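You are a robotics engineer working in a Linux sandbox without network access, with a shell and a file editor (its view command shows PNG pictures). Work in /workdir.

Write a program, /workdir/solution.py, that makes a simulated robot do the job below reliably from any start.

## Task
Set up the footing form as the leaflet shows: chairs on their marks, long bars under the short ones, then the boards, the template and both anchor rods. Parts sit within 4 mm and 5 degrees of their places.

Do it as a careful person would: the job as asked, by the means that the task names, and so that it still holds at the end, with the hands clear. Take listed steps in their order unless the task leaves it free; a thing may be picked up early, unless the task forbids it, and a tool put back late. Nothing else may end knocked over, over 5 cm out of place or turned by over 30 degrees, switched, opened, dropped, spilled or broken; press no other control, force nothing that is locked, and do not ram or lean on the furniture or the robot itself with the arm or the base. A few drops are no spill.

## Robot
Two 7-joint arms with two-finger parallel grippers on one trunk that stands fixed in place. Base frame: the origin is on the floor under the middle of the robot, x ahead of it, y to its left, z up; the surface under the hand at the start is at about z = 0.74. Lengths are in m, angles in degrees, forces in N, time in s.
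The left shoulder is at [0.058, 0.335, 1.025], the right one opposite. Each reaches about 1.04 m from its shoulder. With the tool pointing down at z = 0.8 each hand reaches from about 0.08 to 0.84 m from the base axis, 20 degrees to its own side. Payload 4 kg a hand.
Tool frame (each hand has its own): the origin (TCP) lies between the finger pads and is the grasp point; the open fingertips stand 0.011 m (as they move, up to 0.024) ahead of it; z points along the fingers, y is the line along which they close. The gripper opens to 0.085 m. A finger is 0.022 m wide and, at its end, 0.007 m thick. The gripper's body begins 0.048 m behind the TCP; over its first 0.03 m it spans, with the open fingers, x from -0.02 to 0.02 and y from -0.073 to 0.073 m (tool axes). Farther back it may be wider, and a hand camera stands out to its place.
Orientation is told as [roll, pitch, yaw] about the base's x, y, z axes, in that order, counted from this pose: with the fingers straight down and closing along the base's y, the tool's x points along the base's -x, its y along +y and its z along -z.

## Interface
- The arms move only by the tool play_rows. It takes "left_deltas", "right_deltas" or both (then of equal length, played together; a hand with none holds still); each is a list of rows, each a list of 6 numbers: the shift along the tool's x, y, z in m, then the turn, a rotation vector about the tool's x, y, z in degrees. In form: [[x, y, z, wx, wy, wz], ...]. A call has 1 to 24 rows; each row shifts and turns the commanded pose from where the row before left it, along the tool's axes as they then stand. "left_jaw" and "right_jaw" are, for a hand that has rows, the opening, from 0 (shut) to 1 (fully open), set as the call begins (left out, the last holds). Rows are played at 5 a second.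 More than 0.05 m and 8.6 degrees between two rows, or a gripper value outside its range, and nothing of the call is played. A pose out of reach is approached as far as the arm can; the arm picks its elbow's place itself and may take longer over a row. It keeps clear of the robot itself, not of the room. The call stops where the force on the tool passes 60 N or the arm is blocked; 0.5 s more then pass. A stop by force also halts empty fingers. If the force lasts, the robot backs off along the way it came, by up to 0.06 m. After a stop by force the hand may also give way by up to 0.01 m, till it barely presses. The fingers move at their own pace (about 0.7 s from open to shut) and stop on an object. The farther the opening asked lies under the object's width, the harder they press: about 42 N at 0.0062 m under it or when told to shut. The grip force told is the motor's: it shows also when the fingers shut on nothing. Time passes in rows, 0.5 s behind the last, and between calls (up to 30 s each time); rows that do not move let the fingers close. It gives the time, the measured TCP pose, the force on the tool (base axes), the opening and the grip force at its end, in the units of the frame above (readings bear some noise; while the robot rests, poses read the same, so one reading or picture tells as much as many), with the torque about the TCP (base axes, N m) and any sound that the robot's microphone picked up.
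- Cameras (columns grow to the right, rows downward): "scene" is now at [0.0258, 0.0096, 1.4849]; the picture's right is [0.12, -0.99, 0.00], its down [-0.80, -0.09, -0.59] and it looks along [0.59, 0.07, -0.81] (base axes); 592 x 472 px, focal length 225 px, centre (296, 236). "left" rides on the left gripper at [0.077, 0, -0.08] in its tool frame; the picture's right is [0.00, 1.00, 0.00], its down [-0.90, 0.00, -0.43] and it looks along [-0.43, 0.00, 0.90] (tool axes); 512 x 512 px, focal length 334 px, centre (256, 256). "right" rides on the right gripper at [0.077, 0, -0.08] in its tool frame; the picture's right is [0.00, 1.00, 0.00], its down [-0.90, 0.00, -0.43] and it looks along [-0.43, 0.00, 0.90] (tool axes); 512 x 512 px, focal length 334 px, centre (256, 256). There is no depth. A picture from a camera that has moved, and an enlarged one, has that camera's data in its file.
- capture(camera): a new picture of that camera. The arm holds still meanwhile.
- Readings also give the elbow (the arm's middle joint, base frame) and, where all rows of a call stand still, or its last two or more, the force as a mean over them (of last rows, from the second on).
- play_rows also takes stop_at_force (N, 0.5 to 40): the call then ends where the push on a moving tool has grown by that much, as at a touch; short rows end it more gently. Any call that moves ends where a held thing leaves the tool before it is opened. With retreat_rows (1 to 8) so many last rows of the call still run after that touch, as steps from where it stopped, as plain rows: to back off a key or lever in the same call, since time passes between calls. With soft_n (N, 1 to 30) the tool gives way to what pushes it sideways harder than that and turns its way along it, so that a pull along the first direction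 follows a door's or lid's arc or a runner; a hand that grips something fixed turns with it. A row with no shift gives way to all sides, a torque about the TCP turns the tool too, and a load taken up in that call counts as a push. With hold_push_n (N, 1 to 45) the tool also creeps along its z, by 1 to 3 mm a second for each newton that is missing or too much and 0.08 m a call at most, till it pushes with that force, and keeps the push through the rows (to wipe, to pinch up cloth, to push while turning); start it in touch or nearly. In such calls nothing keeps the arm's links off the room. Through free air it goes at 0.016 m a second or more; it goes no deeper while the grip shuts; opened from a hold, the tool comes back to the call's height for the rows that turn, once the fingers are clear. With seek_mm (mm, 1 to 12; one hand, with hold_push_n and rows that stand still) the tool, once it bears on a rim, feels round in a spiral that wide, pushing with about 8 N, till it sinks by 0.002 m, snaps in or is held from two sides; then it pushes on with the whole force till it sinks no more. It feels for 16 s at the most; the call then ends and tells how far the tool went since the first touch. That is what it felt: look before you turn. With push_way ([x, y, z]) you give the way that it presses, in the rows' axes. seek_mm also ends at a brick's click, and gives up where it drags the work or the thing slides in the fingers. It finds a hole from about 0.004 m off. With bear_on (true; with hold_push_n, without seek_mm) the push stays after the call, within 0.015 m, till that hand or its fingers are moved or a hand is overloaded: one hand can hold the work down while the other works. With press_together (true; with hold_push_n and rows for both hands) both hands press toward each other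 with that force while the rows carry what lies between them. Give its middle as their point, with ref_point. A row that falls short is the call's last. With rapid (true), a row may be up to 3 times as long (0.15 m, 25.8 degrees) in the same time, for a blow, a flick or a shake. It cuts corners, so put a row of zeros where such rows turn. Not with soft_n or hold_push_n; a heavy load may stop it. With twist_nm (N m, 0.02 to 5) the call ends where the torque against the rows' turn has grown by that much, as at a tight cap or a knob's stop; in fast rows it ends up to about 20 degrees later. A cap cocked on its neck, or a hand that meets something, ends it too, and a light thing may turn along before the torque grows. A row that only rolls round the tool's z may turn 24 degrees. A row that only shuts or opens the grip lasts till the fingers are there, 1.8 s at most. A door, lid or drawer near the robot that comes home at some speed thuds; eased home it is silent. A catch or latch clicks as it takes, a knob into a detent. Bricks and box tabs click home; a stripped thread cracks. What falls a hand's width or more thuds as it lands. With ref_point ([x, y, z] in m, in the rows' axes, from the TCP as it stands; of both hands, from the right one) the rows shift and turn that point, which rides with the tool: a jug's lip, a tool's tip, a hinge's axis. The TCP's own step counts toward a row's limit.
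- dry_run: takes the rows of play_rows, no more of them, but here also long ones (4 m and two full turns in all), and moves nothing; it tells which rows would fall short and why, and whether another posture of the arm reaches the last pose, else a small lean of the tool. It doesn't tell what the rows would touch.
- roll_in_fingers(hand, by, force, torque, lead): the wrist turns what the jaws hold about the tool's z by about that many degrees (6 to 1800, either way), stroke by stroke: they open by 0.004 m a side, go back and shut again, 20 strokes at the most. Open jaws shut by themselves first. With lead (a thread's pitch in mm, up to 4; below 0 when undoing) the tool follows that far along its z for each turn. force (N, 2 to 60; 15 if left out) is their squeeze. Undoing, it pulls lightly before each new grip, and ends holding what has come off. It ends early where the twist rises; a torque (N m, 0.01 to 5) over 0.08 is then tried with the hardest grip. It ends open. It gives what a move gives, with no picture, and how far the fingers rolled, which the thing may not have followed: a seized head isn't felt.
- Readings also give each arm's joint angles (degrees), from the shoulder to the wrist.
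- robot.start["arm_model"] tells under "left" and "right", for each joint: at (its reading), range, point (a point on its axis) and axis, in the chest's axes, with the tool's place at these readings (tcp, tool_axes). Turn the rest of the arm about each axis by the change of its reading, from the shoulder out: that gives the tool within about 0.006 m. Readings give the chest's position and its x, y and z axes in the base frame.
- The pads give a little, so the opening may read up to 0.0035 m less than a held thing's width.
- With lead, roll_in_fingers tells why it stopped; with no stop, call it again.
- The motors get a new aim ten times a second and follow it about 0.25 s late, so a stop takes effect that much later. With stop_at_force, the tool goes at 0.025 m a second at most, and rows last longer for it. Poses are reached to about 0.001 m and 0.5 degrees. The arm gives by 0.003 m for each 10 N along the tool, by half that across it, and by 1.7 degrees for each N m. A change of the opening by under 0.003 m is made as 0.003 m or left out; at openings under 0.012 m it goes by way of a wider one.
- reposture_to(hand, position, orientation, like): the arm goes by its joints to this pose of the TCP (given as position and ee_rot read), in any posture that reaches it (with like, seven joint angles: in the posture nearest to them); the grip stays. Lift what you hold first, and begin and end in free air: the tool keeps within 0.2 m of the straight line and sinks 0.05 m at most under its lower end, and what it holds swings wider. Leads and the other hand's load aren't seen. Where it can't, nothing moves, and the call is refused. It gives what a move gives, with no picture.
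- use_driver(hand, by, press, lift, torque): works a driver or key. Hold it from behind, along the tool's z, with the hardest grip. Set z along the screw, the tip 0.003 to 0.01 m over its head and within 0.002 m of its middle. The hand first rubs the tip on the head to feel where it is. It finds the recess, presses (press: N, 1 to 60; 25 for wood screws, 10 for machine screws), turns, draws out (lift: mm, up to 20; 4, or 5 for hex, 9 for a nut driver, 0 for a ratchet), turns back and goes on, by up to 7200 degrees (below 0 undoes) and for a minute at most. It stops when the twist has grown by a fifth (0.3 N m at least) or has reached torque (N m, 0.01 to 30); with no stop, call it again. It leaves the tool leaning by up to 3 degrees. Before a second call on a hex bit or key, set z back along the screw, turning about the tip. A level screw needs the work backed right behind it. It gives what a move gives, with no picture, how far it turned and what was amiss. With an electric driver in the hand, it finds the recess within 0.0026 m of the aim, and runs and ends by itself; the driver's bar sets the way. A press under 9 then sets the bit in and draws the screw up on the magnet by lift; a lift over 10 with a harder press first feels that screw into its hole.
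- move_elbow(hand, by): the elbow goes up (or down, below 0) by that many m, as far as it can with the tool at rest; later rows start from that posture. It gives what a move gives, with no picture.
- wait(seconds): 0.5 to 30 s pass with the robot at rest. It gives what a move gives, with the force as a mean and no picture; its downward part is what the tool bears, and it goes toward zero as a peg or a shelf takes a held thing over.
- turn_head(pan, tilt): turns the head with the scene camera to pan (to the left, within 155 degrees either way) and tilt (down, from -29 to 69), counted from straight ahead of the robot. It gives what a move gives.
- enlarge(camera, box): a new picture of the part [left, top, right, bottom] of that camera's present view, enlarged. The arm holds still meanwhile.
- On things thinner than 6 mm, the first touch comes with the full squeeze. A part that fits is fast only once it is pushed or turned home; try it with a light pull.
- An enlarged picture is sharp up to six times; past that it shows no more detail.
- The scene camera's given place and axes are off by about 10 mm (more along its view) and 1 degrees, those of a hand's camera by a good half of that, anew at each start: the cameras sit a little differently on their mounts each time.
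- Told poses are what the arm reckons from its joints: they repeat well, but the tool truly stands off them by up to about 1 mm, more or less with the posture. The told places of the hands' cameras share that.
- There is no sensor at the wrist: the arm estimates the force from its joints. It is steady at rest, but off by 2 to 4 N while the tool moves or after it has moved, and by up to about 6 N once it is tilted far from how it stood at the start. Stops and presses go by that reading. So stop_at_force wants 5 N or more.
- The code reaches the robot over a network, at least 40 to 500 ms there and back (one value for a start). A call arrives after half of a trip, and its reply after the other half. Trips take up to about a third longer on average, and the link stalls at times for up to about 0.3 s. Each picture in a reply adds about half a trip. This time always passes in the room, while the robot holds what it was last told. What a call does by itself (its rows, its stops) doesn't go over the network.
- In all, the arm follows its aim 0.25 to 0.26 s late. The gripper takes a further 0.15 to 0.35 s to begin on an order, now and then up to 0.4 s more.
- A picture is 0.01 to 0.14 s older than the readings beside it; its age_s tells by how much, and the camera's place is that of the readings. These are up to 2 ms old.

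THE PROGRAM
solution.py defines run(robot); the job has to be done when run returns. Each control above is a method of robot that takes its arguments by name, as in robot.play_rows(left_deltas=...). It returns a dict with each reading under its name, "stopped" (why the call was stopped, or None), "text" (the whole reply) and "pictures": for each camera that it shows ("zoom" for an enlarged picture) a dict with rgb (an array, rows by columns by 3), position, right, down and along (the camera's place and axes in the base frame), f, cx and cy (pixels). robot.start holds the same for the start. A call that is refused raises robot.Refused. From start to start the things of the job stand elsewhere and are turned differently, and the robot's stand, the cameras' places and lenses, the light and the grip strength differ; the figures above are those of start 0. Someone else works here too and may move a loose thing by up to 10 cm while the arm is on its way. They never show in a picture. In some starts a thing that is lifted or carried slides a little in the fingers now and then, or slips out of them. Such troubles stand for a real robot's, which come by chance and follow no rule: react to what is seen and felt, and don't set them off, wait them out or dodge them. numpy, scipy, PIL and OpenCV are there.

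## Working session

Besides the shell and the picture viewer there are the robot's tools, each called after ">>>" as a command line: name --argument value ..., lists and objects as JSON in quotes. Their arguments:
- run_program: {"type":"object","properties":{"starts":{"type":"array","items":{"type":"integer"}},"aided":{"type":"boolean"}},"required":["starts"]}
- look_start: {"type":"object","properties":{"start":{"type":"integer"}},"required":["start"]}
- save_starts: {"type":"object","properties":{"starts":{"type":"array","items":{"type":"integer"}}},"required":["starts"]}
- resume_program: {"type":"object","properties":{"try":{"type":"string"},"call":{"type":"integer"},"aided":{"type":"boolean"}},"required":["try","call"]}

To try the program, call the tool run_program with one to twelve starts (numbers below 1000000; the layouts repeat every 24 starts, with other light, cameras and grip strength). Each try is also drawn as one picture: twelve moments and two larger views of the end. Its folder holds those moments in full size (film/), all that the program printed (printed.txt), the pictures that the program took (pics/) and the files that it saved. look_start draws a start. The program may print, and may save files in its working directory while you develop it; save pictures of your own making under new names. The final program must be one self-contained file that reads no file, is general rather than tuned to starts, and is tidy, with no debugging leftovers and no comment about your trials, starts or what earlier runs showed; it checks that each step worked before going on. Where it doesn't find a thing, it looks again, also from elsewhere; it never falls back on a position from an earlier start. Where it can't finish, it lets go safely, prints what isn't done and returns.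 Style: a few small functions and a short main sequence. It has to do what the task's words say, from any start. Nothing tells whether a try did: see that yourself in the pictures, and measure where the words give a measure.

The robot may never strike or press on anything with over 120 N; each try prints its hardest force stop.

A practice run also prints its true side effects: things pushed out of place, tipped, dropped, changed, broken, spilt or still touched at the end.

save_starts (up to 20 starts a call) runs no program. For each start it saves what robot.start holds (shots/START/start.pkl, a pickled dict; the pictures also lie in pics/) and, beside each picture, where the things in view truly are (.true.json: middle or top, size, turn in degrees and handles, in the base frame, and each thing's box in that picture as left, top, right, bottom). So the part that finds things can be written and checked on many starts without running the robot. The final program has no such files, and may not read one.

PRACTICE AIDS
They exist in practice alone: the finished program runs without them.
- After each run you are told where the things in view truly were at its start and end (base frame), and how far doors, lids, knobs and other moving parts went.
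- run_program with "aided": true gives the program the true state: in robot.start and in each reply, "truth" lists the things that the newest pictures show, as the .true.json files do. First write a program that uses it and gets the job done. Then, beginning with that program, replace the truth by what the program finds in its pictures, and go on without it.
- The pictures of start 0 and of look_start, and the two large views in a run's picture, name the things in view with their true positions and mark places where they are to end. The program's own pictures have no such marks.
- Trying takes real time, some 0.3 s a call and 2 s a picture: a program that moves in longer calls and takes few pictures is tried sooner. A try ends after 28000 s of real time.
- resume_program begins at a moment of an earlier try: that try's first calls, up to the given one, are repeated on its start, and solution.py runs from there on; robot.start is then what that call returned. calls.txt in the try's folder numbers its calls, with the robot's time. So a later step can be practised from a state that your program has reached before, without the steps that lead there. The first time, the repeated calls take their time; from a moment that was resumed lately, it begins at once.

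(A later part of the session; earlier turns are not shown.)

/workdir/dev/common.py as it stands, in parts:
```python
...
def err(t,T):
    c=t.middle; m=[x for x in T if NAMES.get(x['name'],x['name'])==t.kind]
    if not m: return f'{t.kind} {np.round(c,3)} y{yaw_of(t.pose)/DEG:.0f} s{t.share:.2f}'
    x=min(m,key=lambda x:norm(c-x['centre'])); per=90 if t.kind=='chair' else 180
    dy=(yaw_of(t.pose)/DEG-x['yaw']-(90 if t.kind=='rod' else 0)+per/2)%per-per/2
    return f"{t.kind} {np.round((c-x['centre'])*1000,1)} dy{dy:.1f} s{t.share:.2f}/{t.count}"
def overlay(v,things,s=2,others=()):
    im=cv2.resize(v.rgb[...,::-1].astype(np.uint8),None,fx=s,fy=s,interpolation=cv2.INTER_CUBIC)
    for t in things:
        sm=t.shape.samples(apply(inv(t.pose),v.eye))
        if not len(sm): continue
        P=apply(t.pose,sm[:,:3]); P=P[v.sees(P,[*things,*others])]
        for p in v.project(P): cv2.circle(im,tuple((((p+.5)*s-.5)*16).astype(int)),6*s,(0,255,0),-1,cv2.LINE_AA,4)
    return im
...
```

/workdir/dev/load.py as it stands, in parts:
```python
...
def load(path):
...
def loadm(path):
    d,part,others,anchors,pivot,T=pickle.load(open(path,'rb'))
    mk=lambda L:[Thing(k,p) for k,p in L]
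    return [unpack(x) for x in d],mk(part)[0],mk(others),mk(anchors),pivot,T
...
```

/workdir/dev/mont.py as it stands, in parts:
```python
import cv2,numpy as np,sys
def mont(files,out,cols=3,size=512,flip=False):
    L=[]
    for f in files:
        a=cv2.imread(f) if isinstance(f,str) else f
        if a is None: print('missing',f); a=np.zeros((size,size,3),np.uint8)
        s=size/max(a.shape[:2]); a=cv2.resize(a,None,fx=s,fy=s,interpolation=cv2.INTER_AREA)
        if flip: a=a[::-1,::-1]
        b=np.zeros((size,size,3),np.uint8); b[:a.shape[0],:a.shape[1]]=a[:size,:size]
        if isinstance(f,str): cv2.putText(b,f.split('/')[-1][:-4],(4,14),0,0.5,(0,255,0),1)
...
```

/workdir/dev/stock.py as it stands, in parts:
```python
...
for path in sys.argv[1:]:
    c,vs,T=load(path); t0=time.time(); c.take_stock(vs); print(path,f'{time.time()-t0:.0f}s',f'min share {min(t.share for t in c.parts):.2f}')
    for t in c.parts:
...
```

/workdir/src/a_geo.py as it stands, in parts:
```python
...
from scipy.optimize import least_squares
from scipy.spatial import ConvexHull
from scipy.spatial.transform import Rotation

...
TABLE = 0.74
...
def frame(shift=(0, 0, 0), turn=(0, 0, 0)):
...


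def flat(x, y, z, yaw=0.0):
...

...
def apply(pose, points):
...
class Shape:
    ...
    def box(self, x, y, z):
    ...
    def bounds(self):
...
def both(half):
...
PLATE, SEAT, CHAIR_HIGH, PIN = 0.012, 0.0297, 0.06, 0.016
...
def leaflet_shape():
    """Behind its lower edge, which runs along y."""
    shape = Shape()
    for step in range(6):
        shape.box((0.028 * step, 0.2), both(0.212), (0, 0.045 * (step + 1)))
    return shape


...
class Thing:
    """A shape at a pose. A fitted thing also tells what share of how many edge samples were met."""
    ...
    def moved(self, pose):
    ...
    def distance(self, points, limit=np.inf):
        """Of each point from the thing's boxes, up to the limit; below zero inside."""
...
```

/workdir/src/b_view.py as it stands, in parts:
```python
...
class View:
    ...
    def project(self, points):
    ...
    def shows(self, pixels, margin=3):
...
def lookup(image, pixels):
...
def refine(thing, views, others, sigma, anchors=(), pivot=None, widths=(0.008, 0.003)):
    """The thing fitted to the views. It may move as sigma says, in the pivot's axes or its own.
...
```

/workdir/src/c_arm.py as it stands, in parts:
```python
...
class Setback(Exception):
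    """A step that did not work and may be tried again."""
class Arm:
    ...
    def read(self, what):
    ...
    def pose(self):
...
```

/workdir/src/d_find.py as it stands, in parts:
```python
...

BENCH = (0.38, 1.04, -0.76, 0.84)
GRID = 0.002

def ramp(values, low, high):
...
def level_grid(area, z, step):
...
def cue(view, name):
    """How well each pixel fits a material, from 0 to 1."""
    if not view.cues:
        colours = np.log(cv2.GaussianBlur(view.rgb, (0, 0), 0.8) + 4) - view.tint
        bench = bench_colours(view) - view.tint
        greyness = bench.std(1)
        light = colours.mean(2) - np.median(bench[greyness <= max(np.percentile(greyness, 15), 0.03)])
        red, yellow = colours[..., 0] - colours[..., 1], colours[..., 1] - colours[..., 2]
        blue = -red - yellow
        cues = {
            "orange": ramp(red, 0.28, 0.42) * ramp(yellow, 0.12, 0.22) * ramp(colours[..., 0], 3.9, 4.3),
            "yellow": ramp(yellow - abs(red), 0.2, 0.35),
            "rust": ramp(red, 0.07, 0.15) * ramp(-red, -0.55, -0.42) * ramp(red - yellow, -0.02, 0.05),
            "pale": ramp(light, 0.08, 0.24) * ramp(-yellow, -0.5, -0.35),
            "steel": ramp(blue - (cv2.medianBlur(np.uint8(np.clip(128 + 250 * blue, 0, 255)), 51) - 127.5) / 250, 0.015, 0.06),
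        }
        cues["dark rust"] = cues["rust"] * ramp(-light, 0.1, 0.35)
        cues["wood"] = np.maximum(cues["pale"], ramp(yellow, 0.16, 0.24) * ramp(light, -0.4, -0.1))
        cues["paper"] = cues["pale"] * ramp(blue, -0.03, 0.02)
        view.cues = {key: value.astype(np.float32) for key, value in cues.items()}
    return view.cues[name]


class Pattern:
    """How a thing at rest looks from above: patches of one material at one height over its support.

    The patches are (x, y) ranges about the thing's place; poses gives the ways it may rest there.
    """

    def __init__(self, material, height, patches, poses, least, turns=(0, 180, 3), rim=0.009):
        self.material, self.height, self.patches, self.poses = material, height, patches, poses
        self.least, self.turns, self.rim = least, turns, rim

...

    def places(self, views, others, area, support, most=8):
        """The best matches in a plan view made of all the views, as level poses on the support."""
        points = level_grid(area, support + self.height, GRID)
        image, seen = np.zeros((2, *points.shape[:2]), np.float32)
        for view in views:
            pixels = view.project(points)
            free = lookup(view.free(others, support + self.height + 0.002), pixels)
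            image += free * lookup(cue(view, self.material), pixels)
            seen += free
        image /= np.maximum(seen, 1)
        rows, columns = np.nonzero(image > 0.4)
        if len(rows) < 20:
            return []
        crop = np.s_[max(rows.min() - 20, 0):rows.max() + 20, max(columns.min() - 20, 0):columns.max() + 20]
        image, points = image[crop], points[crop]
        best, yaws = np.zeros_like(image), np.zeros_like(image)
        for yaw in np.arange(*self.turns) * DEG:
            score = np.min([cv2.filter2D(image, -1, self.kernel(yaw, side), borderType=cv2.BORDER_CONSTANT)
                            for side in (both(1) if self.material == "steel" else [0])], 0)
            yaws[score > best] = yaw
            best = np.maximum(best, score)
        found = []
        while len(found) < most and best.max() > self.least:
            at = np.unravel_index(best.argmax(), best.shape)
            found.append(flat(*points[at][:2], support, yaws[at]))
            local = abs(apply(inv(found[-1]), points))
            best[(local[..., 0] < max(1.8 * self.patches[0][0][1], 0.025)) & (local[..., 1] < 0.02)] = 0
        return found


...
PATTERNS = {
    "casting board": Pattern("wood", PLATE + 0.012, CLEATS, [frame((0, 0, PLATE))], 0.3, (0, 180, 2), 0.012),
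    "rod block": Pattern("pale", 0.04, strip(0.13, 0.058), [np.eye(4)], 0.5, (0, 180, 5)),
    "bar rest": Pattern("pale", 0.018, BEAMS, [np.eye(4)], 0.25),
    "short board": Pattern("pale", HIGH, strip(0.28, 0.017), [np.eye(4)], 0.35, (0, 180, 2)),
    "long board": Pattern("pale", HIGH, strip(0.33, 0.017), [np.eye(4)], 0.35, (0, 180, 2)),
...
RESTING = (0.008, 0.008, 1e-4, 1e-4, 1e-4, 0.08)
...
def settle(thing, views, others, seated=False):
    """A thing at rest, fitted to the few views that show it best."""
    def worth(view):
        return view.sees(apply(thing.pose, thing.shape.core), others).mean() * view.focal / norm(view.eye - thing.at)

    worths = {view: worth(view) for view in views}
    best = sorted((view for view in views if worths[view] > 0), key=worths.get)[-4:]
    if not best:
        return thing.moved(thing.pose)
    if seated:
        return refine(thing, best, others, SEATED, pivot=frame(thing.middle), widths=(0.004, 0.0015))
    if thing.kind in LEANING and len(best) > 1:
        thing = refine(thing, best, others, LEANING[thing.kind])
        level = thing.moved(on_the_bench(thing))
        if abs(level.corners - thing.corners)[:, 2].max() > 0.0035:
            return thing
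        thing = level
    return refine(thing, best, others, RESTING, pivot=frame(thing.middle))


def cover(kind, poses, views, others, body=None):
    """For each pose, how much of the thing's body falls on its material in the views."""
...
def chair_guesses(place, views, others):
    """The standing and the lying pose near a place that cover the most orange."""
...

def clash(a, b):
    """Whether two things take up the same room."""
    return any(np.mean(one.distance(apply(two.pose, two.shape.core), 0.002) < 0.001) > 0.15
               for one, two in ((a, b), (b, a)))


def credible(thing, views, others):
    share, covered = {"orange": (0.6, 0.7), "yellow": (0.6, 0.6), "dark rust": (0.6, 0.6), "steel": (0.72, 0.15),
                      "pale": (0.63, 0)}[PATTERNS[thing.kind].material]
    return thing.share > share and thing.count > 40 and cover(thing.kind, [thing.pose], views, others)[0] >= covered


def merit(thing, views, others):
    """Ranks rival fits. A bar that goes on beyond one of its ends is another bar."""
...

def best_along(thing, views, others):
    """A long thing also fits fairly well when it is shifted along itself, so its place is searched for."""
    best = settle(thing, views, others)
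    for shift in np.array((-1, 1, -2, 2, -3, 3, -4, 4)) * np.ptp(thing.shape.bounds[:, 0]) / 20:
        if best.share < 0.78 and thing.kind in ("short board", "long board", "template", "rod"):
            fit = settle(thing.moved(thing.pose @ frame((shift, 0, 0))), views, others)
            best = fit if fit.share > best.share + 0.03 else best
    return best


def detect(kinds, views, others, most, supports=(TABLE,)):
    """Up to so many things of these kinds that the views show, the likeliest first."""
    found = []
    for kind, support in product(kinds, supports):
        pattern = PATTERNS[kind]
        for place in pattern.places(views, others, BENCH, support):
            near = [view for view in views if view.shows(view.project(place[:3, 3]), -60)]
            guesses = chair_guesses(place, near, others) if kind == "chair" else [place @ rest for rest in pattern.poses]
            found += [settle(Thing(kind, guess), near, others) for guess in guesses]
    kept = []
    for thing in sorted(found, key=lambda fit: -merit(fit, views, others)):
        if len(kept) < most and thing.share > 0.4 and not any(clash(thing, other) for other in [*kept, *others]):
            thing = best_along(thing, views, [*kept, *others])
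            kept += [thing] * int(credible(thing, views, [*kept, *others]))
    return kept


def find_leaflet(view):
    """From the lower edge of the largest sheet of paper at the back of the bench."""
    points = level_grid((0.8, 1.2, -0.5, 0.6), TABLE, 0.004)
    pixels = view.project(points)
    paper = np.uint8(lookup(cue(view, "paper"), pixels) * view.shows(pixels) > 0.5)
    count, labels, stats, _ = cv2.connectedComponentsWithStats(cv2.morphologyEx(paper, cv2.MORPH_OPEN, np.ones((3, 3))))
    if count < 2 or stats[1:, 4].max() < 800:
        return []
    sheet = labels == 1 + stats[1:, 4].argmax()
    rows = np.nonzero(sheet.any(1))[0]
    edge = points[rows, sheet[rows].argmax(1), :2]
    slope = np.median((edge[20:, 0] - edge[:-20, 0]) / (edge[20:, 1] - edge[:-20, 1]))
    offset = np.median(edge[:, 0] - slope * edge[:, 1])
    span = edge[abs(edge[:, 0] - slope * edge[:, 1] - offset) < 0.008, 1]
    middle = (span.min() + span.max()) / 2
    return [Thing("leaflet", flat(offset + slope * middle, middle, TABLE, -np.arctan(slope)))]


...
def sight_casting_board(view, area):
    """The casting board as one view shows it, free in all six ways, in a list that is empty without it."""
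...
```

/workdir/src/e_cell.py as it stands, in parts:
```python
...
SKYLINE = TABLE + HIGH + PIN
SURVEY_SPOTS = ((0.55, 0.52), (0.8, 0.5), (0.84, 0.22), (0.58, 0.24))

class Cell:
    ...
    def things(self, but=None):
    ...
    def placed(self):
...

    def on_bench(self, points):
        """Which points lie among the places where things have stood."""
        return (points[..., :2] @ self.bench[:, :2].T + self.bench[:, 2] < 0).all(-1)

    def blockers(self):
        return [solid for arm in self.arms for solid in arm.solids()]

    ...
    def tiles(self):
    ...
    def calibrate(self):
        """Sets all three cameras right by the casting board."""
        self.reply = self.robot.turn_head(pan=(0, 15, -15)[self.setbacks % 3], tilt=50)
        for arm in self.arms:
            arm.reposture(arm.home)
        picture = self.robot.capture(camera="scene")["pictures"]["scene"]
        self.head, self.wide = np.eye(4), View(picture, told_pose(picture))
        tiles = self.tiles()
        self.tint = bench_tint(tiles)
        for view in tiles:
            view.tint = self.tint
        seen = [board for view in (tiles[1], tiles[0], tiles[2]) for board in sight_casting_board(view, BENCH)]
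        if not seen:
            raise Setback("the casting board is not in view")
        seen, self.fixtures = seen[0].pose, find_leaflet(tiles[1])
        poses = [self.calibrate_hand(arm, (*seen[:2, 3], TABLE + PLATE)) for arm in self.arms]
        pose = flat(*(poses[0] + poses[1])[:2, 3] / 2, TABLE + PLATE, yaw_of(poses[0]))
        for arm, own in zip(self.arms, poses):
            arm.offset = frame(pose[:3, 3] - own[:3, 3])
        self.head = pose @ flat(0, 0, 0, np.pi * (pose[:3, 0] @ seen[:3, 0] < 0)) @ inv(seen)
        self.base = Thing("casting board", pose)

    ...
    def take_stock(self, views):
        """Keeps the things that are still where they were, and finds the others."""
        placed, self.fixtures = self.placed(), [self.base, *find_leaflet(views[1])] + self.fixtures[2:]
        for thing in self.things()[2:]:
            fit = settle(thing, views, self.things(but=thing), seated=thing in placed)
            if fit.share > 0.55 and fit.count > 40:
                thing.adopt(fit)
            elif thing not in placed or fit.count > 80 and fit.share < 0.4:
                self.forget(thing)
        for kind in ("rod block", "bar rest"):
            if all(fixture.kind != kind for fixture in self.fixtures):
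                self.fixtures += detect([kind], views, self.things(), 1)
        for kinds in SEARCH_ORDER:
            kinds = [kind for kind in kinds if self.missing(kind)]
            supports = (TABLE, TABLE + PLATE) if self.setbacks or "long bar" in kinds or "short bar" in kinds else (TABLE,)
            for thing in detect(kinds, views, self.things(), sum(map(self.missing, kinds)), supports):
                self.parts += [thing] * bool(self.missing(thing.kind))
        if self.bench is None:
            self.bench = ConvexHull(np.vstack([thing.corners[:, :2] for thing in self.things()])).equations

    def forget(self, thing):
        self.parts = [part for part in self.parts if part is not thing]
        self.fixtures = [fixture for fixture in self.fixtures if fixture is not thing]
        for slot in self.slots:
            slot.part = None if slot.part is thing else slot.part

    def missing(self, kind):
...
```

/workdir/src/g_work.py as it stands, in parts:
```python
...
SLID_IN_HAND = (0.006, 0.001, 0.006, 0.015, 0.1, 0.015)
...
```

View /workdir/pics/t13.png

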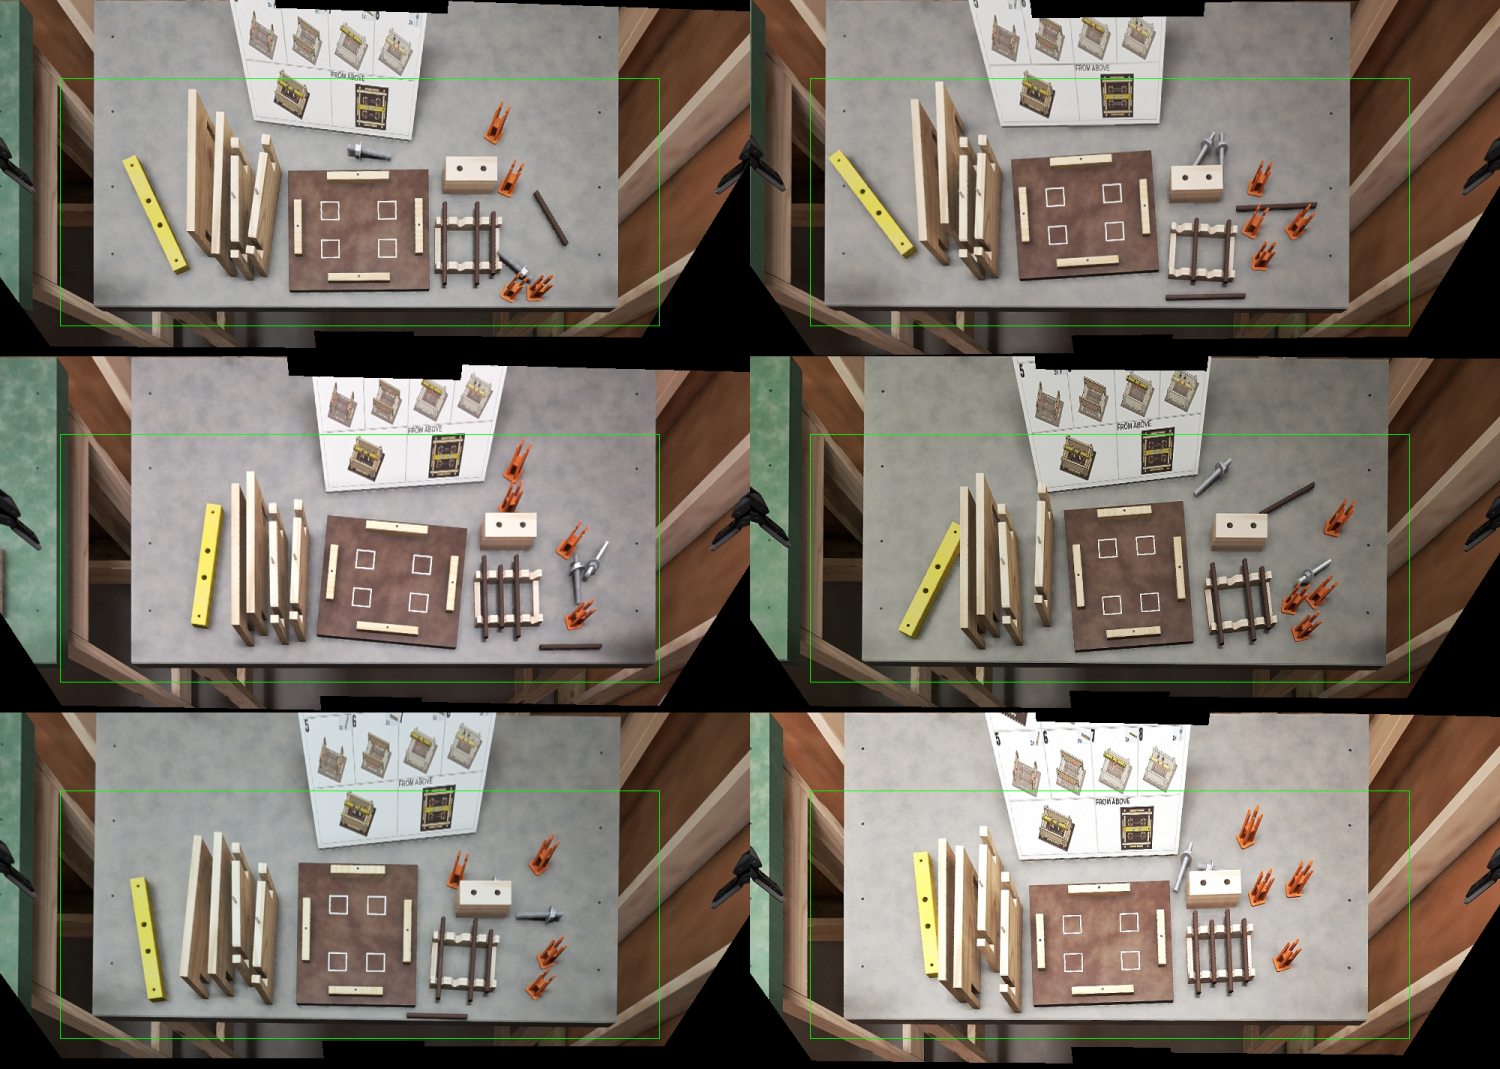

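```bash
cd /workdir && cat > dev/t14.py <<'EOF'
exec(open('dev/load.py').read())
c,vs,T=load(sys.argv[1])
_b=best_along
def best_along(t,v,o):
    r=_b(t,v,o); print(err(t,T),'->',err(r,T),credible(r,v,o)); return r
c.take_stock(vs)
EOF
OMP_NUM_THREADS=1 python3 dev/t14.py runs/014_start68 | head -20
```

```text
rod block [ 0.76  -0.296  0.76 ] y90 s0.99 -> rod block [ 0.76  -0.296  0.76 ] y90 s0.99 True
bar rest [ 0.583 -0.303  0.751] y97 s0.84 -> bar rest [ 0.583 -0.303  0.751] y97 s0.83 True
short board [ 1.1 -0.   0.4] dy-0.0 s0.93/1209 -> short board [ 1.1 -0.   0.4] dy-0.0 s0.92/1209 True
long board [0.7 0.  0.1] dy-0.3 s0.89/1048 -> long board [ 0.5 -0.1  0.1] dy-0.3 s0.91/979 True
long board [ 2.3 -0.8  0.1] dy0.6 s0.77/1024 -> long board [ 1.9 -0.4  0.1] dy0.6 s0.95/798 True
long board [ 3.080e+01 -1.411e+02  1.000e-01] dy-2.3 s0.74/1035 -> long board [ 3.080e+01 -1.411e+02  1.000e-01] dy-2.3 s0.74/1035 True
template [ 1.6 -0.5  0.1] dy0.0 s0.95/840 -> template [ 1.5 -0.5  0.1] dy0.0 s0.95/840 True
chair [-0.8 -0.2 -0. ] dy-0.3 s0.94/305 -> chair [-0.8 -0.2 -0. ] dy-0.3 s0.94/305 True
chair [-0.9 -0.1 -0. ] dy-0.1 s0.95/253 -> chair [-0.9 -0.1 -0. ] dy-0.1 s0.95/253 True
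chair [-0.8 -1.  -0. ] dy-1.4 s0.96/216 -> chair [-0.8 -1.  -0. ] dy-1.4 s0.96/216 True
chair [-0.5  0.8 -0. ] dy-0.2 s0.91/218 -> chair [-0.5  0.8 -0. ] dy-0.3 s0.91/218 True
short bar [ 0.2 -2.   0.3] dy-0.7 s0.98/269 -> short bar [-0.5 -2.   0.3] dy-0.7 s0.99/270 True
long bar [-0.6  0.2 -1.8] dy-0.2 s0.91/408 -> long bar [-0.5  0.2 -1.8] dy-0.2 s0.91/409 True
short bar [ 0.3 -0.2 -1.2] dy-0.2 s0.97/264 -> short bar [ 0.3 -0.2 -1.2] dy-0.2 s0.97/264 True
long bar [-0.4  0.7 -2.8] dy-0.2 s0.84/359 -> long bar [-0.4  0.6 -2.9] dy-0.2 s0.84/360 True
rod [ 0.6 -2.   0.1] dy-1.2 s0.93/372 -> rod [ 0.6 -2.   0.1] dy-1.2 s0.93/373 True
rod [-0.1 -0.5 -2.3] dy4.0 s0.82/372 -> rod [ 0.1 -0.3 -2.4] dy4.1 s0.84/368 True
```

```bash
cd /workdir && cp -r src src_v2 && python3 - <<'EOF'
import re
p='src/d_find.py'; s=open(p).read()
s=s.replace('''BENCH = (0.38, 1.04, -0.76, 0.84)
GRID''','''WORKSPACE = (0.34, 1.06, -0.9, 0.9)
GRID''')
s=s.replace('''        cues["paper"] = cues["pale"] * ramp(blue, -0.03, 0.02)
''','''        cues["paper"] = cues["pale"] * ramp(blue, -0.03, 0.02)
        cues["bench"] = ramp(-np.hypot(red, yellow), -0.1, -0.06) * ramp(light, -0.9, -0.6)
''')
s=s.replace('''class Pattern:
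''','''def plan_view(views, material, points, others=()):
    """How well the views agree that the points of a level grid are of that material."""
    image, seen = np.zeros((2, *points.shape[:2]), np.float32)
    for view in views:
        pixels = view.project(points)
        free = lookup(view.free(others, points[0, 0, 2] + 0.002), pixels)
        image += free * lookup(cue(view, material), pixels)
        seen += free
    return image / np.maximum(seen, 1)


def find_bench(views):
    """The area of the bench top, as far back as the arms reach."""
    points = level_grid(WORKSPACE, TABLE, 0.004)
    grey = cv2.morphologyEx(np.uint8(plan_view(views, "bench", points) > 0.5), cv2.MORPH_OPEN, np.ones((5, 5)))
    rows = np.nonzero(grey.mean(1) > 0.4)[0]
    if len(rows) < 50:
        raise Setback("the bench top does not show")
    columns = np.nonzero(grey[rows].mean(0) > 0.4)[0]
    return points[0, columns[0], 0], WORKSPACE[1], points[rows[0], 0, 1], points[rows[-1], 0, 1]


class Pattern:
''')
old=s[s.index('    def places(self'):s.index('        rows, columns = np.nonzero(image > 0.4)')]
s=s.replace(old,'''    def places(self, views, others, area, support, most=12):
        """The best matches in a plan view made of all the views, as level poses on the support."""
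        points = level_grid(area, support + self.height, GRID)
        image = plan_view(views, self.material, points, others)
''')
old=s[s.index('def best_along'):s.index('def find_leaflet')]
s=s.replace(old,'''def best_along(thing, views, others):
    """A long thing also fits fairly well when it is shifted along itself, so its place is searched for."""
    best = settle(thing, views, others)
    for shift in np.array((-1, 1, -2, 2, -3, 3, -4, 4)) * np.ptp(thing.shape.bounds[:, 0]) / 20:
        if 0.4 < best.share < 0.78 and thing.kind in ("short board", "long board", "template", "rod"):
            fit = settle(thing.moved(thing.pose @ frame((shift, 0, 0))), views, others)
            best = fit if fit.share > best.share + 0.03 else best
    return best


def detect(wanted, views, others, bench, supports=(TABLE,)):
    """The likeliest things that the views show, up to as many of each kind as the list names."""
    found, area = [], np.add(bench, (-0.02, 0, -0.02, 0.02))
    for kind, support in product(sorted(set(wanted)), supports):
        pattern = PATTERNS[kind]
        for place in pattern.places(views, others, area, support):
            near = [view for view in views if view.shows(view.project(place[:3, 3]), -60)]
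            poses = chair_guesses(place, near, others) if kind == "chair" else [place @ rest for rest in pattern.poses]
            guesses = [Thing(kind, pose) for pose in poses]
            found += [best_along(guess, near, others) for guess in guesses if not clashes(guess, others, 0.35)]
    kept = []
    for thing in sorted(found, key=lambda fit: -merit(fit, views, others)):
        known = [*kept, *others]
        if sum(other.kind == thing.kind for other in kept) < wanted.count(thing.kind) and not clashes(thing, known):
            thing = best_along(thing, views, known)
            kept += [thing] * int(credible(thing, views, known))
    return kept


''')
old=s[s.index('def clash(a, b)'):s.index('def credible')]
s=s.replace(old,'''def clashes(thing, others, share=0.15):
    """Whether the thing takes up the same room as one of the others."""
    return any(np.mean(one.distance(apply(two.pose, two.shape.core), 0.002) < 0.001) > share
               for other in others for one, two in ((thing, other), (other, thing)))


''')
open(p,'w').write(s)

p='src/a_geo.py'; s=open(p).read()
s=s.replace("shape.box((0.028 * step, 0.2), both(0.212)","shape.box((0.028 * step if step else -0.012, 0.2), both(0.212)")
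open(p,'w').write(s)

p='src/e_cell.py'; s=open(p).read()
s=s.replace("sight_casting_board(view, BENCH)","sight_casting_board(view, self.bench)")
s=s.replace('''        seen = [board for view in (tiles[1]''','''        self.bench = WORKSPACE
        seen = [board for view in (tiles[1]''')
s=s.replace('''        placed, self.fixtures = self.placed(), [self.base, *find_leaflet(views[1])] + self.fixtures[2:]
''','''        placed, self.fixtures = self.placed(), [self.base, *find_leaflet(views[1])] + self.fixtures[2:]
        self.bench = find_bench(views[:3])
''')
s=s.replace("detect([kind], views, self.things(), 1)","detect([kind], views, self.things(), self.bench)")
old=s[s.index("            kinds = [kind for kind in kinds if self.missing(kind)]"):s.index("    def forget")]
s=s.replace(old,'''            wanted = [kind for kind in kinds for _ in range(self.missing(kind))]
            supports = (TABLE, TABLE + PLATE) if self.setbacks or "long bar" in kinds else (TABLE,)
            self.parts += detect(wanted, views, self.things(), self.bench, supports)

''')
old=s[s.index("    def on_bench"):s.index("    def blockers")]
s=s.replace(old,'''    def on_bench(self, points):
        """Which points lie well inside the bench's edges."""
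        return ((points[..., :2] > np.add(self.bench[::2], 0.03)) & (points[..., :2] < np.add(self.bench[1::2], -0.03))).all(-1)

''')
s=s.replace("SURVEY_SPOTS = ((0.55, 0.52), (0.8, 0.5), (0.84, 0.22), (0.58, 0.24))","SURVEY_SPOTS = ((0.55, 0.52), (0.8, 0.52), (0.82, 0.36), (0.85, 0.2), (0.58, 0.24))")
open(p,'w').write(s)
p='src/a_geo.py'; s=open(p).read()
s=s.replace("from scipy.spatial import ConvexHull\n","")
open(p,'w').write(s)
EOF
cat > dev/surveys.txt <<'EOF'
runs/012_start24
runs/012_start25
runs/013_start50
runs/013_start51
runs/013_start52
runs/013_start53
runs/011_start30
runs/013_start55
runs/013_start56
runs/013_start57
runs/013_start58
runs/013_start59
runs/013_start60
runs/014_start61
runs/009_start38
runs/014_start63
runs/014_start64
runs/014_start65
runs/014_start66
runs/014_start67
runs/014_start68
runs/014_start69
runs/014_start70
runs/014_start71
EOF
sed -i "s/f'min share {min(t.share for t in c.parts):.2f}')/f'min share {min(t.share for t in c.parts):.2f}',np.round(c.bench,3))/" dev/stock.py
cat > dev/par.sh <<'EOF'
#!/bin/bash
# par.sh script args... : splits args over two processes
s=$1; shift; a=(); b=(); i=0
for x in "$@"; do if (( i++ % 2 )); then b+=($x); else a+=($x); fi; done
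export OMP_NUM_THREADS=1
python3 $s "${a[@]}" > /tmp/pa.txt 2>&1 & python3 $s "${b[@]}" > /tmp/pb.txt 2>&1; wait; cat /tmp/pa.txt /tmp/pb.txt
EOF
chmod +x dev/par.sh; dev/par.sh dev/stock.py $(cat dev/surveys.txt)
```

```text
runs/012_start24 24s min share 0.73 [ 0.428  1.06  -0.596  0.8  ]
runs/013_start50 23s min share 0.75 [ 0.428  1.06  -0.744  0.648]
runs/013_start52 26s min share 0.83 [ 0.428  1.06  -0.696  0.7  ]
runs/011_start30 23s min share 0.75 [ 0.428  1.06  -0.596  0.796]
runs/013_start56 19s min share 0.83 [ 0.432  1.06  -0.596  0.796]
runs/013_start58 25s min share 0.89 [ 0.48   1.06  -0.696  0.696]
runs/013_start60 21s min share 0.73 [ 0.432  1.06  -0.596  0.8  ]
runs/009_start38 22s min share 0.75 [ 0.48   1.06  -0.748  0.648]
runs/014_start64 23s min share 0.86 [ 0.432  1.06  -0.644  0.748]
runs/014_start66 21s min share 0.76 [ 0.432  1.06  -0.748  0.648]
runs/014_start68 25s min share 0.84 [ 0.428  1.06  -0.696  0.696]
runs/014_start70 23s min share 0.79 [ 0.432  1.06  -0.648  0.748]
  ? rod [  9.7 661.8   4.4] dy17.7 s0.79/69
runs/012_start25 22s min share 0.80 [ 0.428  1.06  -0.648  0.748]
runs/013_start51 23s min share 0.81 [ 0.428  1.06  -0.744  0.648]
runs/013_start53 26s min share 0.82 [ 0.432  1.06  -0.696  0.696]
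runs/013_start55 21s min share 0.78 [ 0.428  1.06  -0.596  0.8  ]
runs/013_start57 19s min share 0.79 [ 0.432  1.06  -0.796  0.596]
runs/013_start59 25s min share 0.83 [ 0.428  1.06  -0.596  0.796]
runs/014_start61 23s min share 0.81 [ 0.432  1.06  -0.648  0.748]
runs/014_start63 21s min share 0.74 [ 0.428  1.06  -0.596  0.796]
runs/014_start65 22s min share 0.84 [ 0.428  1.06  -0.596  0.796]
runs/014_start67 21s min share 0.81 [ 0.432  1.06  -0.596  0.8  ]
runs/014_start69 22s min share 0.79 [ 0.432  1.06  -0.644  0.748]
runs/014_start71 25s min share 0.82 [ 0.428  1.06  -0.648  0.748]
```

```bash
cd /workdir && cat > dev/t15.py <<'EOF'
exec(open('dev/load.py').read())
c,vs,T=load(sys.argv[1]); c.take_stock(vs); kind=sys.argv[2]; P=np.array([*eval(sys.argv[3]),0.75])
others=[t for t in c.things() if t.kind!=kind]
pl=min(PATTERNS[kind].places(vs,others,c.bench,TABLE),key=lambda p:norm(p[:3,3]-P))
fs=[best_along(Thing(kind,pl@r),vs,others) for r in PATTERNS[kind].poses]
for f in fs: print(err(f,T))
f=max(fs,key=lambda f:f.share); ims=[]
for v in vs:
    p=v.project(P)
    if v.shows(p,10):
        g=refine(f,[v],others,RESTING,pivot=frame(f.middle)); print(err(g,T))
        im=overlay(v,[f],4,others); x,y=(p*4).astype(int); h=int(4*0.08*v.focal/norm(v.eye-P))
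        ims.append(im[max(y-h,0):y+h,max(x-h,0):x+h])
mont(ims[:8],'pics/t8.png',3,450)
EOF
OMP_NUM_THREADS=1 python3 dev/t15.py runs/014_start70 rod 0.778,-0.286
```

```text
rod [-0.8 31.7  3.1] dy-4.9 s0.62/279
rod [-2.6 -0.  -0.4] dy-8.0 s0.64/256
rod [-0.1  0.6 -0.4] dy-7.6 s0.00/4
rod [-1.   0.5 -0.4] dy-7.3 s0.00/5
rod [ 1.6 -1.3 -0.4] dy-12.0 s0.62/75
rod [ 0.4  0.8 -0.4] dy-2.8 s0.92/121
rod [-1.2 -3.3 -0.4] dy-8.2 s0.87/58
```

View /workdir/pics/t8.png

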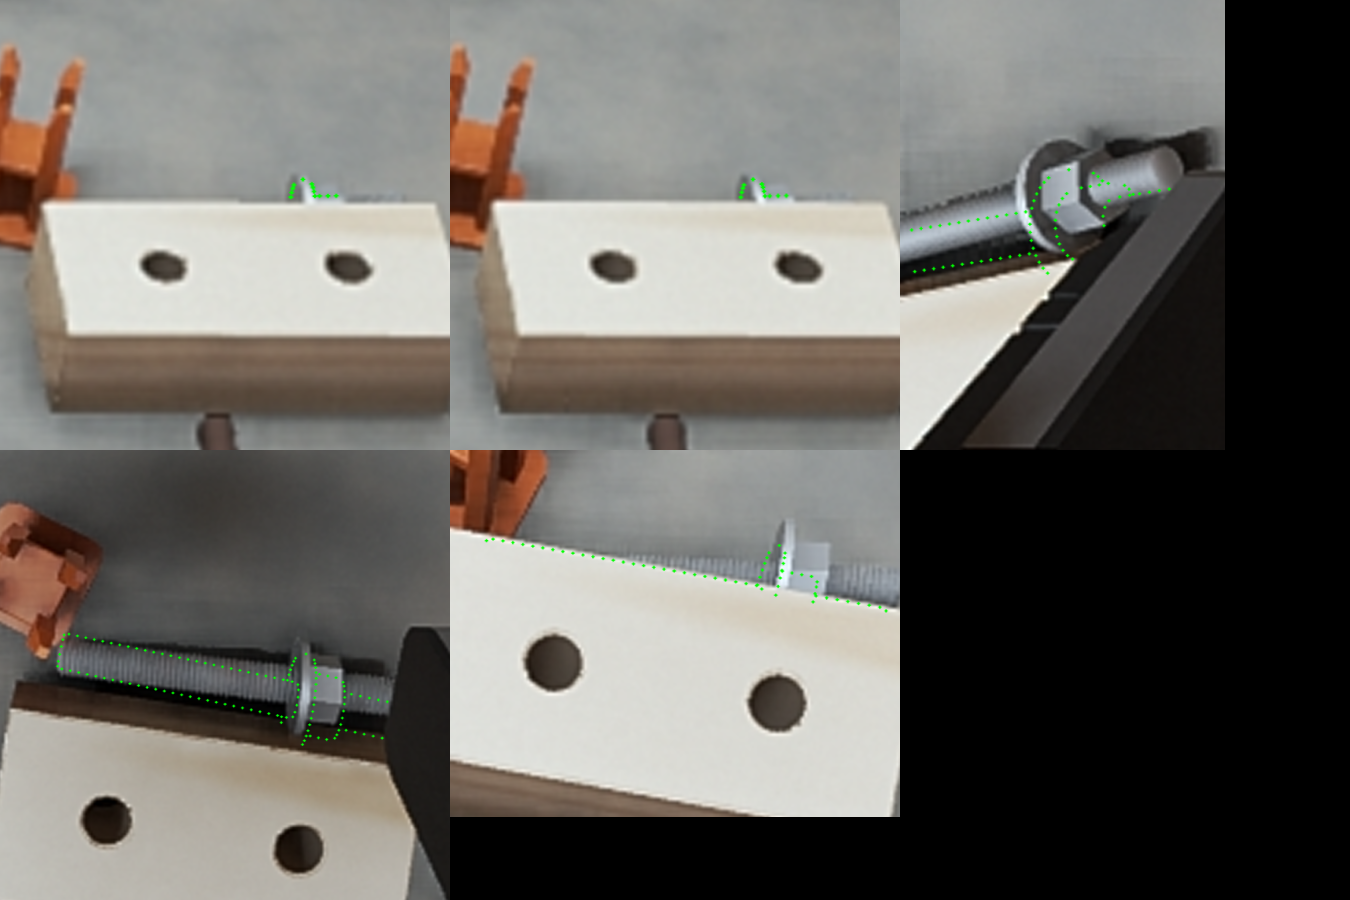

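```bash
cd /workdir && python3 - <<'EOF'
p='src/d_find.py'; s=open(p).read()
old=s[s.index('def best_along'):s.index('def detect')]
s=s.replace(old,'''def best_near(thing, views, others):
    """A long thing also fits fairly well when shifted along itself or onto a shadow, so its place is searched for."""
    best, step = settle(thing, views, others), np.ptp(thing.shape.bounds[:, 0]) / 20
    jumps = [flat(count * step, 0, 0) for count in (-1, 1, -2, 2, -3, 3, -4, 4)]
    for jump in jumps + [flat(0, y, 0, y / step / 10) for y in both(0.005)]:
        if 0.4 < best.share < 0.8 and thing.kind in ("short board", "long board", "template", "rod"):
            fit = settle(thing.moved(best.pose @ jump), views, others)
            best = fit if fit.share > best.share + 0.03 else best
    return best


''').replace('best_along','best_near')
s=s.replace("thing.count > 40 and cover(thing.kind","thing.count > 90 and cover(thing.kind")
open(p,'w').write(s)
EOF
sed -i 's/best_along/best_near/g' dev/t1[45].py; OMP_NUM_THREADS=1 python3 dev/t15.py runs/014_start70 rod 0.778,-0.286;  dev/par.sh dev/stock.py $(cat dev/surveys.txt) | cut -c1-100
```

```text
rod [ 0.1  6.8 -3.2] dy-3.9 s0.60/260
rod [  1.  -10.9  -5.5] dy-4.0 s0.72/257
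rod [  0.9 -10.7  -5.5] dy-4.1 s0.00/3
rod [ 0.6 -8.7 -5.5] dy-1.5 s0.00/5
rod [  2.3 -11.9  -5.5] dy-6.8 s0.58/86
rod [-0.3 -9.2 -5.5] dy-3.9 s0.77/118
rod [  1.1 -12.5  -5.5] dy-4.0 s0.80/53
runs/012_start24 28s min share 0.73 [ 0.428  1.06  -0.596  0.8  ]
runs/013_start50 26s min share 0.75 [ 0.428  1.06  -0.744  0.648]
runs/013_start52 23s min share 0.83 [ 0.428  1.06  -0.696  0.7  ]
runs/011_start30 28s min share 0.75 [ 0.428  1.06  -0.596  0.796]
runs/013_start56 23s min share 0.83 [ 0.432  1.06  -0.596  0.796]
runs/013_start58 28s min share 0.89 [ 0.48   1.06  -0.696  0.696]
runs/013_start60 26s min share 0.73 [ 0.432  1.06  -0.596  0.8  ]
runs/009_start38 27s min share 0.75 [ 0.48   1.06  -0.748  0.648]
runs/014_start64 27s min share 0.86 [ 0.432  1.06  -0.644  0.748]
runs/014_start66 22s min share 0.76 [ 0.432  1.06  -0.748  0.648]
runs/014_start68 30s min share 0.84 [ 0.428  1.06  -0.696  0.696]
runs/014_start70 25s min share 0.80 [ 0.432  1.06  -0.648  0.748]
  ? rod [ 1.8  4.3 -3. ] dy-3.9 s0.81/282
runs/012_start25 24s min share 0.80 [ 0.428  1.06  -0.648  0.748]
runs/013_start51 27s min share 0.81 [ 0.428  1.06  -0.744  0.648]
runs/013_start53 25s min share 0.82 [ 0.432  1.06  -0.696  0.696]
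runs/013_start55 30s min share 0.78 [ 0.428  1.06  -0.596  0.8  ]
runs/013_start57 25s min share 0.79 [ 0.432  1.06  -0.796  0.596]
runs/013_start59 28s min share 0.83 [ 0.428  1.06  -0.596  0.796]
runs/014_start61 28s min share 0.81 [ 0.432  1.06  -0.648  0.748]
runs/014_start63 24s min share 0.74 [ 0.428  1.06  -0.596  0.796]
runs/014_start65 27s min share 0.84 [ 0.428  1.06  -0.596  0.796]
runs/014_start67 23s min share 0.81 [ 0.432  1.06  -0.596  0.8  ]
runs/014_start69 27s min share 0.79 [ 0.432  1.06  -0.644  0.748]
runs/014_start71 26s min share 0.82 [ 0.428  1.06  -0.648  0.748]
```

```bash
cd /workdir && python3 - <<'EOF'
p='src/d_find.py'; s=open(p).read()
s=s.replace('''        if abs(level.corners - thing.corners)[:, 2].max() > 0.0035:
''','''        rise = (thing.corners - level.corners)[:, 2]
        if rise.max() > 0.0035 and rise.mean() > 0.002:
''')
open(p,'w').write(s)
EOF
OMP_NUM_THREADS=1 python3 dev/t15.py runs/014_start70 rod 0.778,-0.286; grep -n "rod" runs/012_start25/log.txt | tail -22; ls runs/012_start25/ | grep -E "05[0-9]"
```

```text
rod [ 1.4 32.   0.1] dy-5.9 s0.61/277
rod [ 1.6 -0.8  0.1] dy-1.9 s0.89/303
rod [-9.6  1.1  0.1] dy-2.3 s1.00/12
rod [-3.3  0.   0.1] dy-2.3 s1.00/13
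rod [ 3.4 -0.1  0.1] dy-1.7 s0.98/97
rod [0.5 0.9 0.1] dy-2.1 s0.92/122
rod [ 1.6 -2.6  0.1] dy-3.6 s0.67/67
54:[516s c321] ASIDE rod
55:[529s c326]   look rod [-0.2 -0.6  0. ] dy-1.9 s0.90/133  #29
56:[529s c327]  plan rod [ 0.858 -0.356  0.756] r 6.5 g[-24.  18.] [c0.2 lean22 tw33 L0.677 o31] [c4.3 lean22 tw108 L0.675 o31]
94:[796s c504] FILL rod [0.647 0.017 0.86 ]
96:[812s c513]   look rod [ 0.4 -0.8  0.1] dy-1.7 s0.86/133 0.75/130 #50
97:[812s c514]  plan rod [ 0.701 -0.398  0.756] r 2.5 g[42.  9.] [c1.5 lean41 tw-106 L0.670 o31] [c0.9 lean42 tw92 L0.653 o31]
98:[837s c527]   track rod [ 0.2 -0.   0.1] dy-14.9 s0.94/193 fits 1 inhand [-1.1 -0.1 -0.3] [ 0.   0.1 -0. ] open 0.0124 #51
100:[858s c537]   inspect rod [0.1 0.4 0.3] dy66.6 s0.84/181 off [-0.1  1.2  0.7] [ 0.  -0.   0.1] others 85 84 86 80 87 60 72 59 81 96 90 88 93 #52
101:[858s c537] FILL rod [0.643 0.086 0.86 ]
102:[872s c543]   look rod [-0.3 -0.3 -4.3] dy1.9 s0.87/133  #53
103:[872s c544]  plan rod [ 0.592 -0.434  0.752] r 4.3 g[41. 11.] [c2.7 lean34 tw-125 L0.634 o31] [c1.2 lean48 tw98 L0.653 o31]
104:[899s c557]   track rod [ 2.6 -0.8 -1.2] dy23.2 s0.98/129 fits 1 inhand [ 0.9 -0.3  0.6] [ 0.3  0.8 -0.3] open 0.0124 #54
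105:[902s c560]   track rod [ 3.2 -1.  -0.4] dy-2.4 s1.00/131 fits 1 inhand [-1.   0.   0.6] [ 0.2  1.3 -0.2] open 0.0124 #55
106:[904s c563]   track rod [ 2.8 -1.  -0.5] dy-33.3 s0.99/130 fits 1 inhand [-1.1 -0.3  0.9] [ 0.2  1.6 -0.3] open 0.0124 #56
108:[928s c574]   inspect rod [ 0.8  0.9 -0.7] dy57.3 s0.90/181 off [-0.1  1.1 -0.7] [-0.1 -0.   0.1] others 89 88 88 78 87 60 65 67 91 87 93 98 92 91 #57
m051.pkl
m052.pkl
m054.pkl
m055.pkl
m056.pkl
m057.pkl
o050_look.jpg
o051_track.jpg
o052_inspect.jpg
o053_look.jpg
o054_track.jpg
o055_track.jpg
o056_track.jpg
o057_inspect.jpg
```

```bash
cd /workdir && cat > dev/t16.py <<'EOF'
exec(open('dev/load.py').read())
ims=[]
for n in (51,54,56):
    vs,part,others,anchors,pivot,T=loadm(f'runs/012_start25/m{n:03d}.pkl')
    x=min([x for x in T if x['name']=='anchor rod'],key=lambda x:norm(part.middle-x['centre'])); print(x)
    f=refine(part,vs,others,SLID_IN_HAND,anchors,pivot,(0.004,0.0015)); print(err(f,T),f.pose[:3,0].round(3))
    v=vs[0]; im=overlay(v,[f,*anchors],3,others); p=(v.project(f.middle)*3).astype(int)
    ims.append(im[max(p[1]-450,0):p[1]+450,max(p[0]-300,0):p[0]+300])
mont(ims,'pics/t8.png',3,600)
EOF
OMP_NUM_THREADS=1 python3 dev/t16.py; cat dev/mont.py
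```

```text
{'name': 'anchor rod', 'centre': [0.647, 0.016, 0.942], 'size': [0.032, 0.032, 0.115], 'yaw': 63.0, 'tilt': 1, 'foot_top_z': [0.885, 1.0]}
rod [ 0.5 -0.2 -0. ] dy-12.1 s0.94/189 [ 0.007 -0.005  1.   ]
{'name': 'anchor rod', 'centre': [0.641, 0.087, 0.943], 'size': [0.032, 0.032, 0.115], 'yaw': 52.0, 'tilt': 1, 'foot_top_z': [0.884, 1.001]}
rod [ 5.2 -2.4 -2.4] dy15.5 s0.98/128 [ 0.044 -0.018  0.999]
{'name': 'anchor rod', 'centre': [0.641, 0.088, 0.922], 'size': [0.032, 0.032, 0.115], 'yaw': 52.0, 'tilt': 0, 'foot_top_z': [0.865, 0.98]}
rod [ 4.6 -2.  -0.7] dy0.9 s0.99/128 [ 0.024 -0.018  1.   ]
import cv2,numpy as np,sys
def mont(files,out,cols=3,size=512,flip=False):
    L=[]
    for f in files:
        a=cv2.imread(f) if isinstance(f,str) else f
        if a is None: print('missing',f); a=np.zeros((size,size,3),np.uint8)
        s=size/max(a.shape[:2]); a=cv2.resize(a,None,fx=s,fy=s,interpolation=cv2.INTER_AREA)
        if flip: a=a[::-1,::-1]
        b=np.zeros((size,size,3),np.uint8); b[:a.shape[0],:a.shape[1]]=a[:size,:size]
        if isinstance(f,str): cv2.putText(b,f.split('/')[-1][:-4],(4,14),0,0.5,(0,255,0),1)
        L.append(b)
    while len(L)%cols: L.append(L[0]*0)
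    cv2.imwrite(out,np.vstack([np.hstack(L[i:i+cols]) for i in range(0,len(L),cols)]))
if __name__=='__main__':
    mont(sys.argv[4:],sys.argv[1],int(sys.argv[2]),int(sys.argv[3]))
```

View /workdir/pics/t8.png

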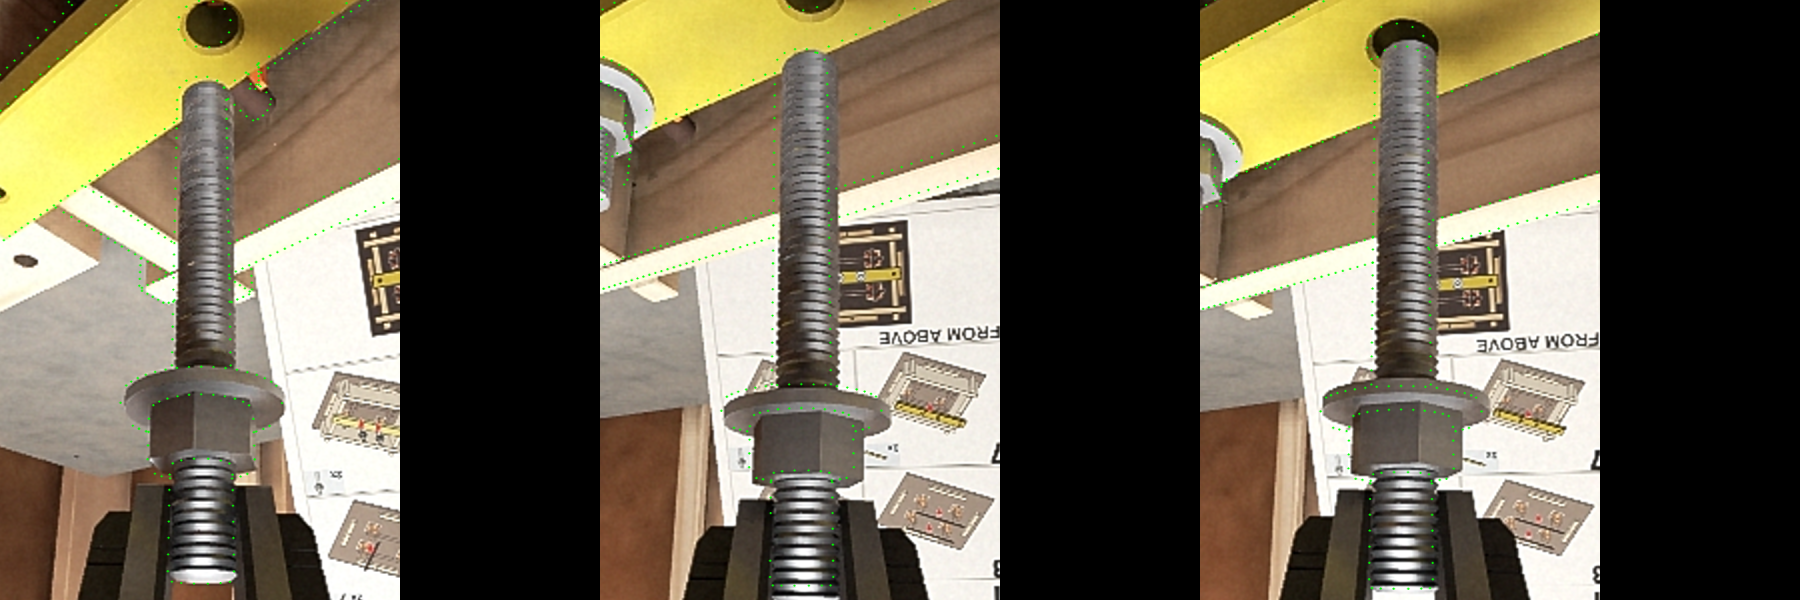

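```bash
cd /workdir && python3 dev/mont.py pics/t8.png 2 800 runs/012_start25/o051_track.jpg runs/012_start25/o056_track.jpg && python3 -c "
import cv2; a=cv2.imread('pics/t8.png'); cv2.imwrite('pics/t8.png',a[:400])"
```

```text
(no output)
```

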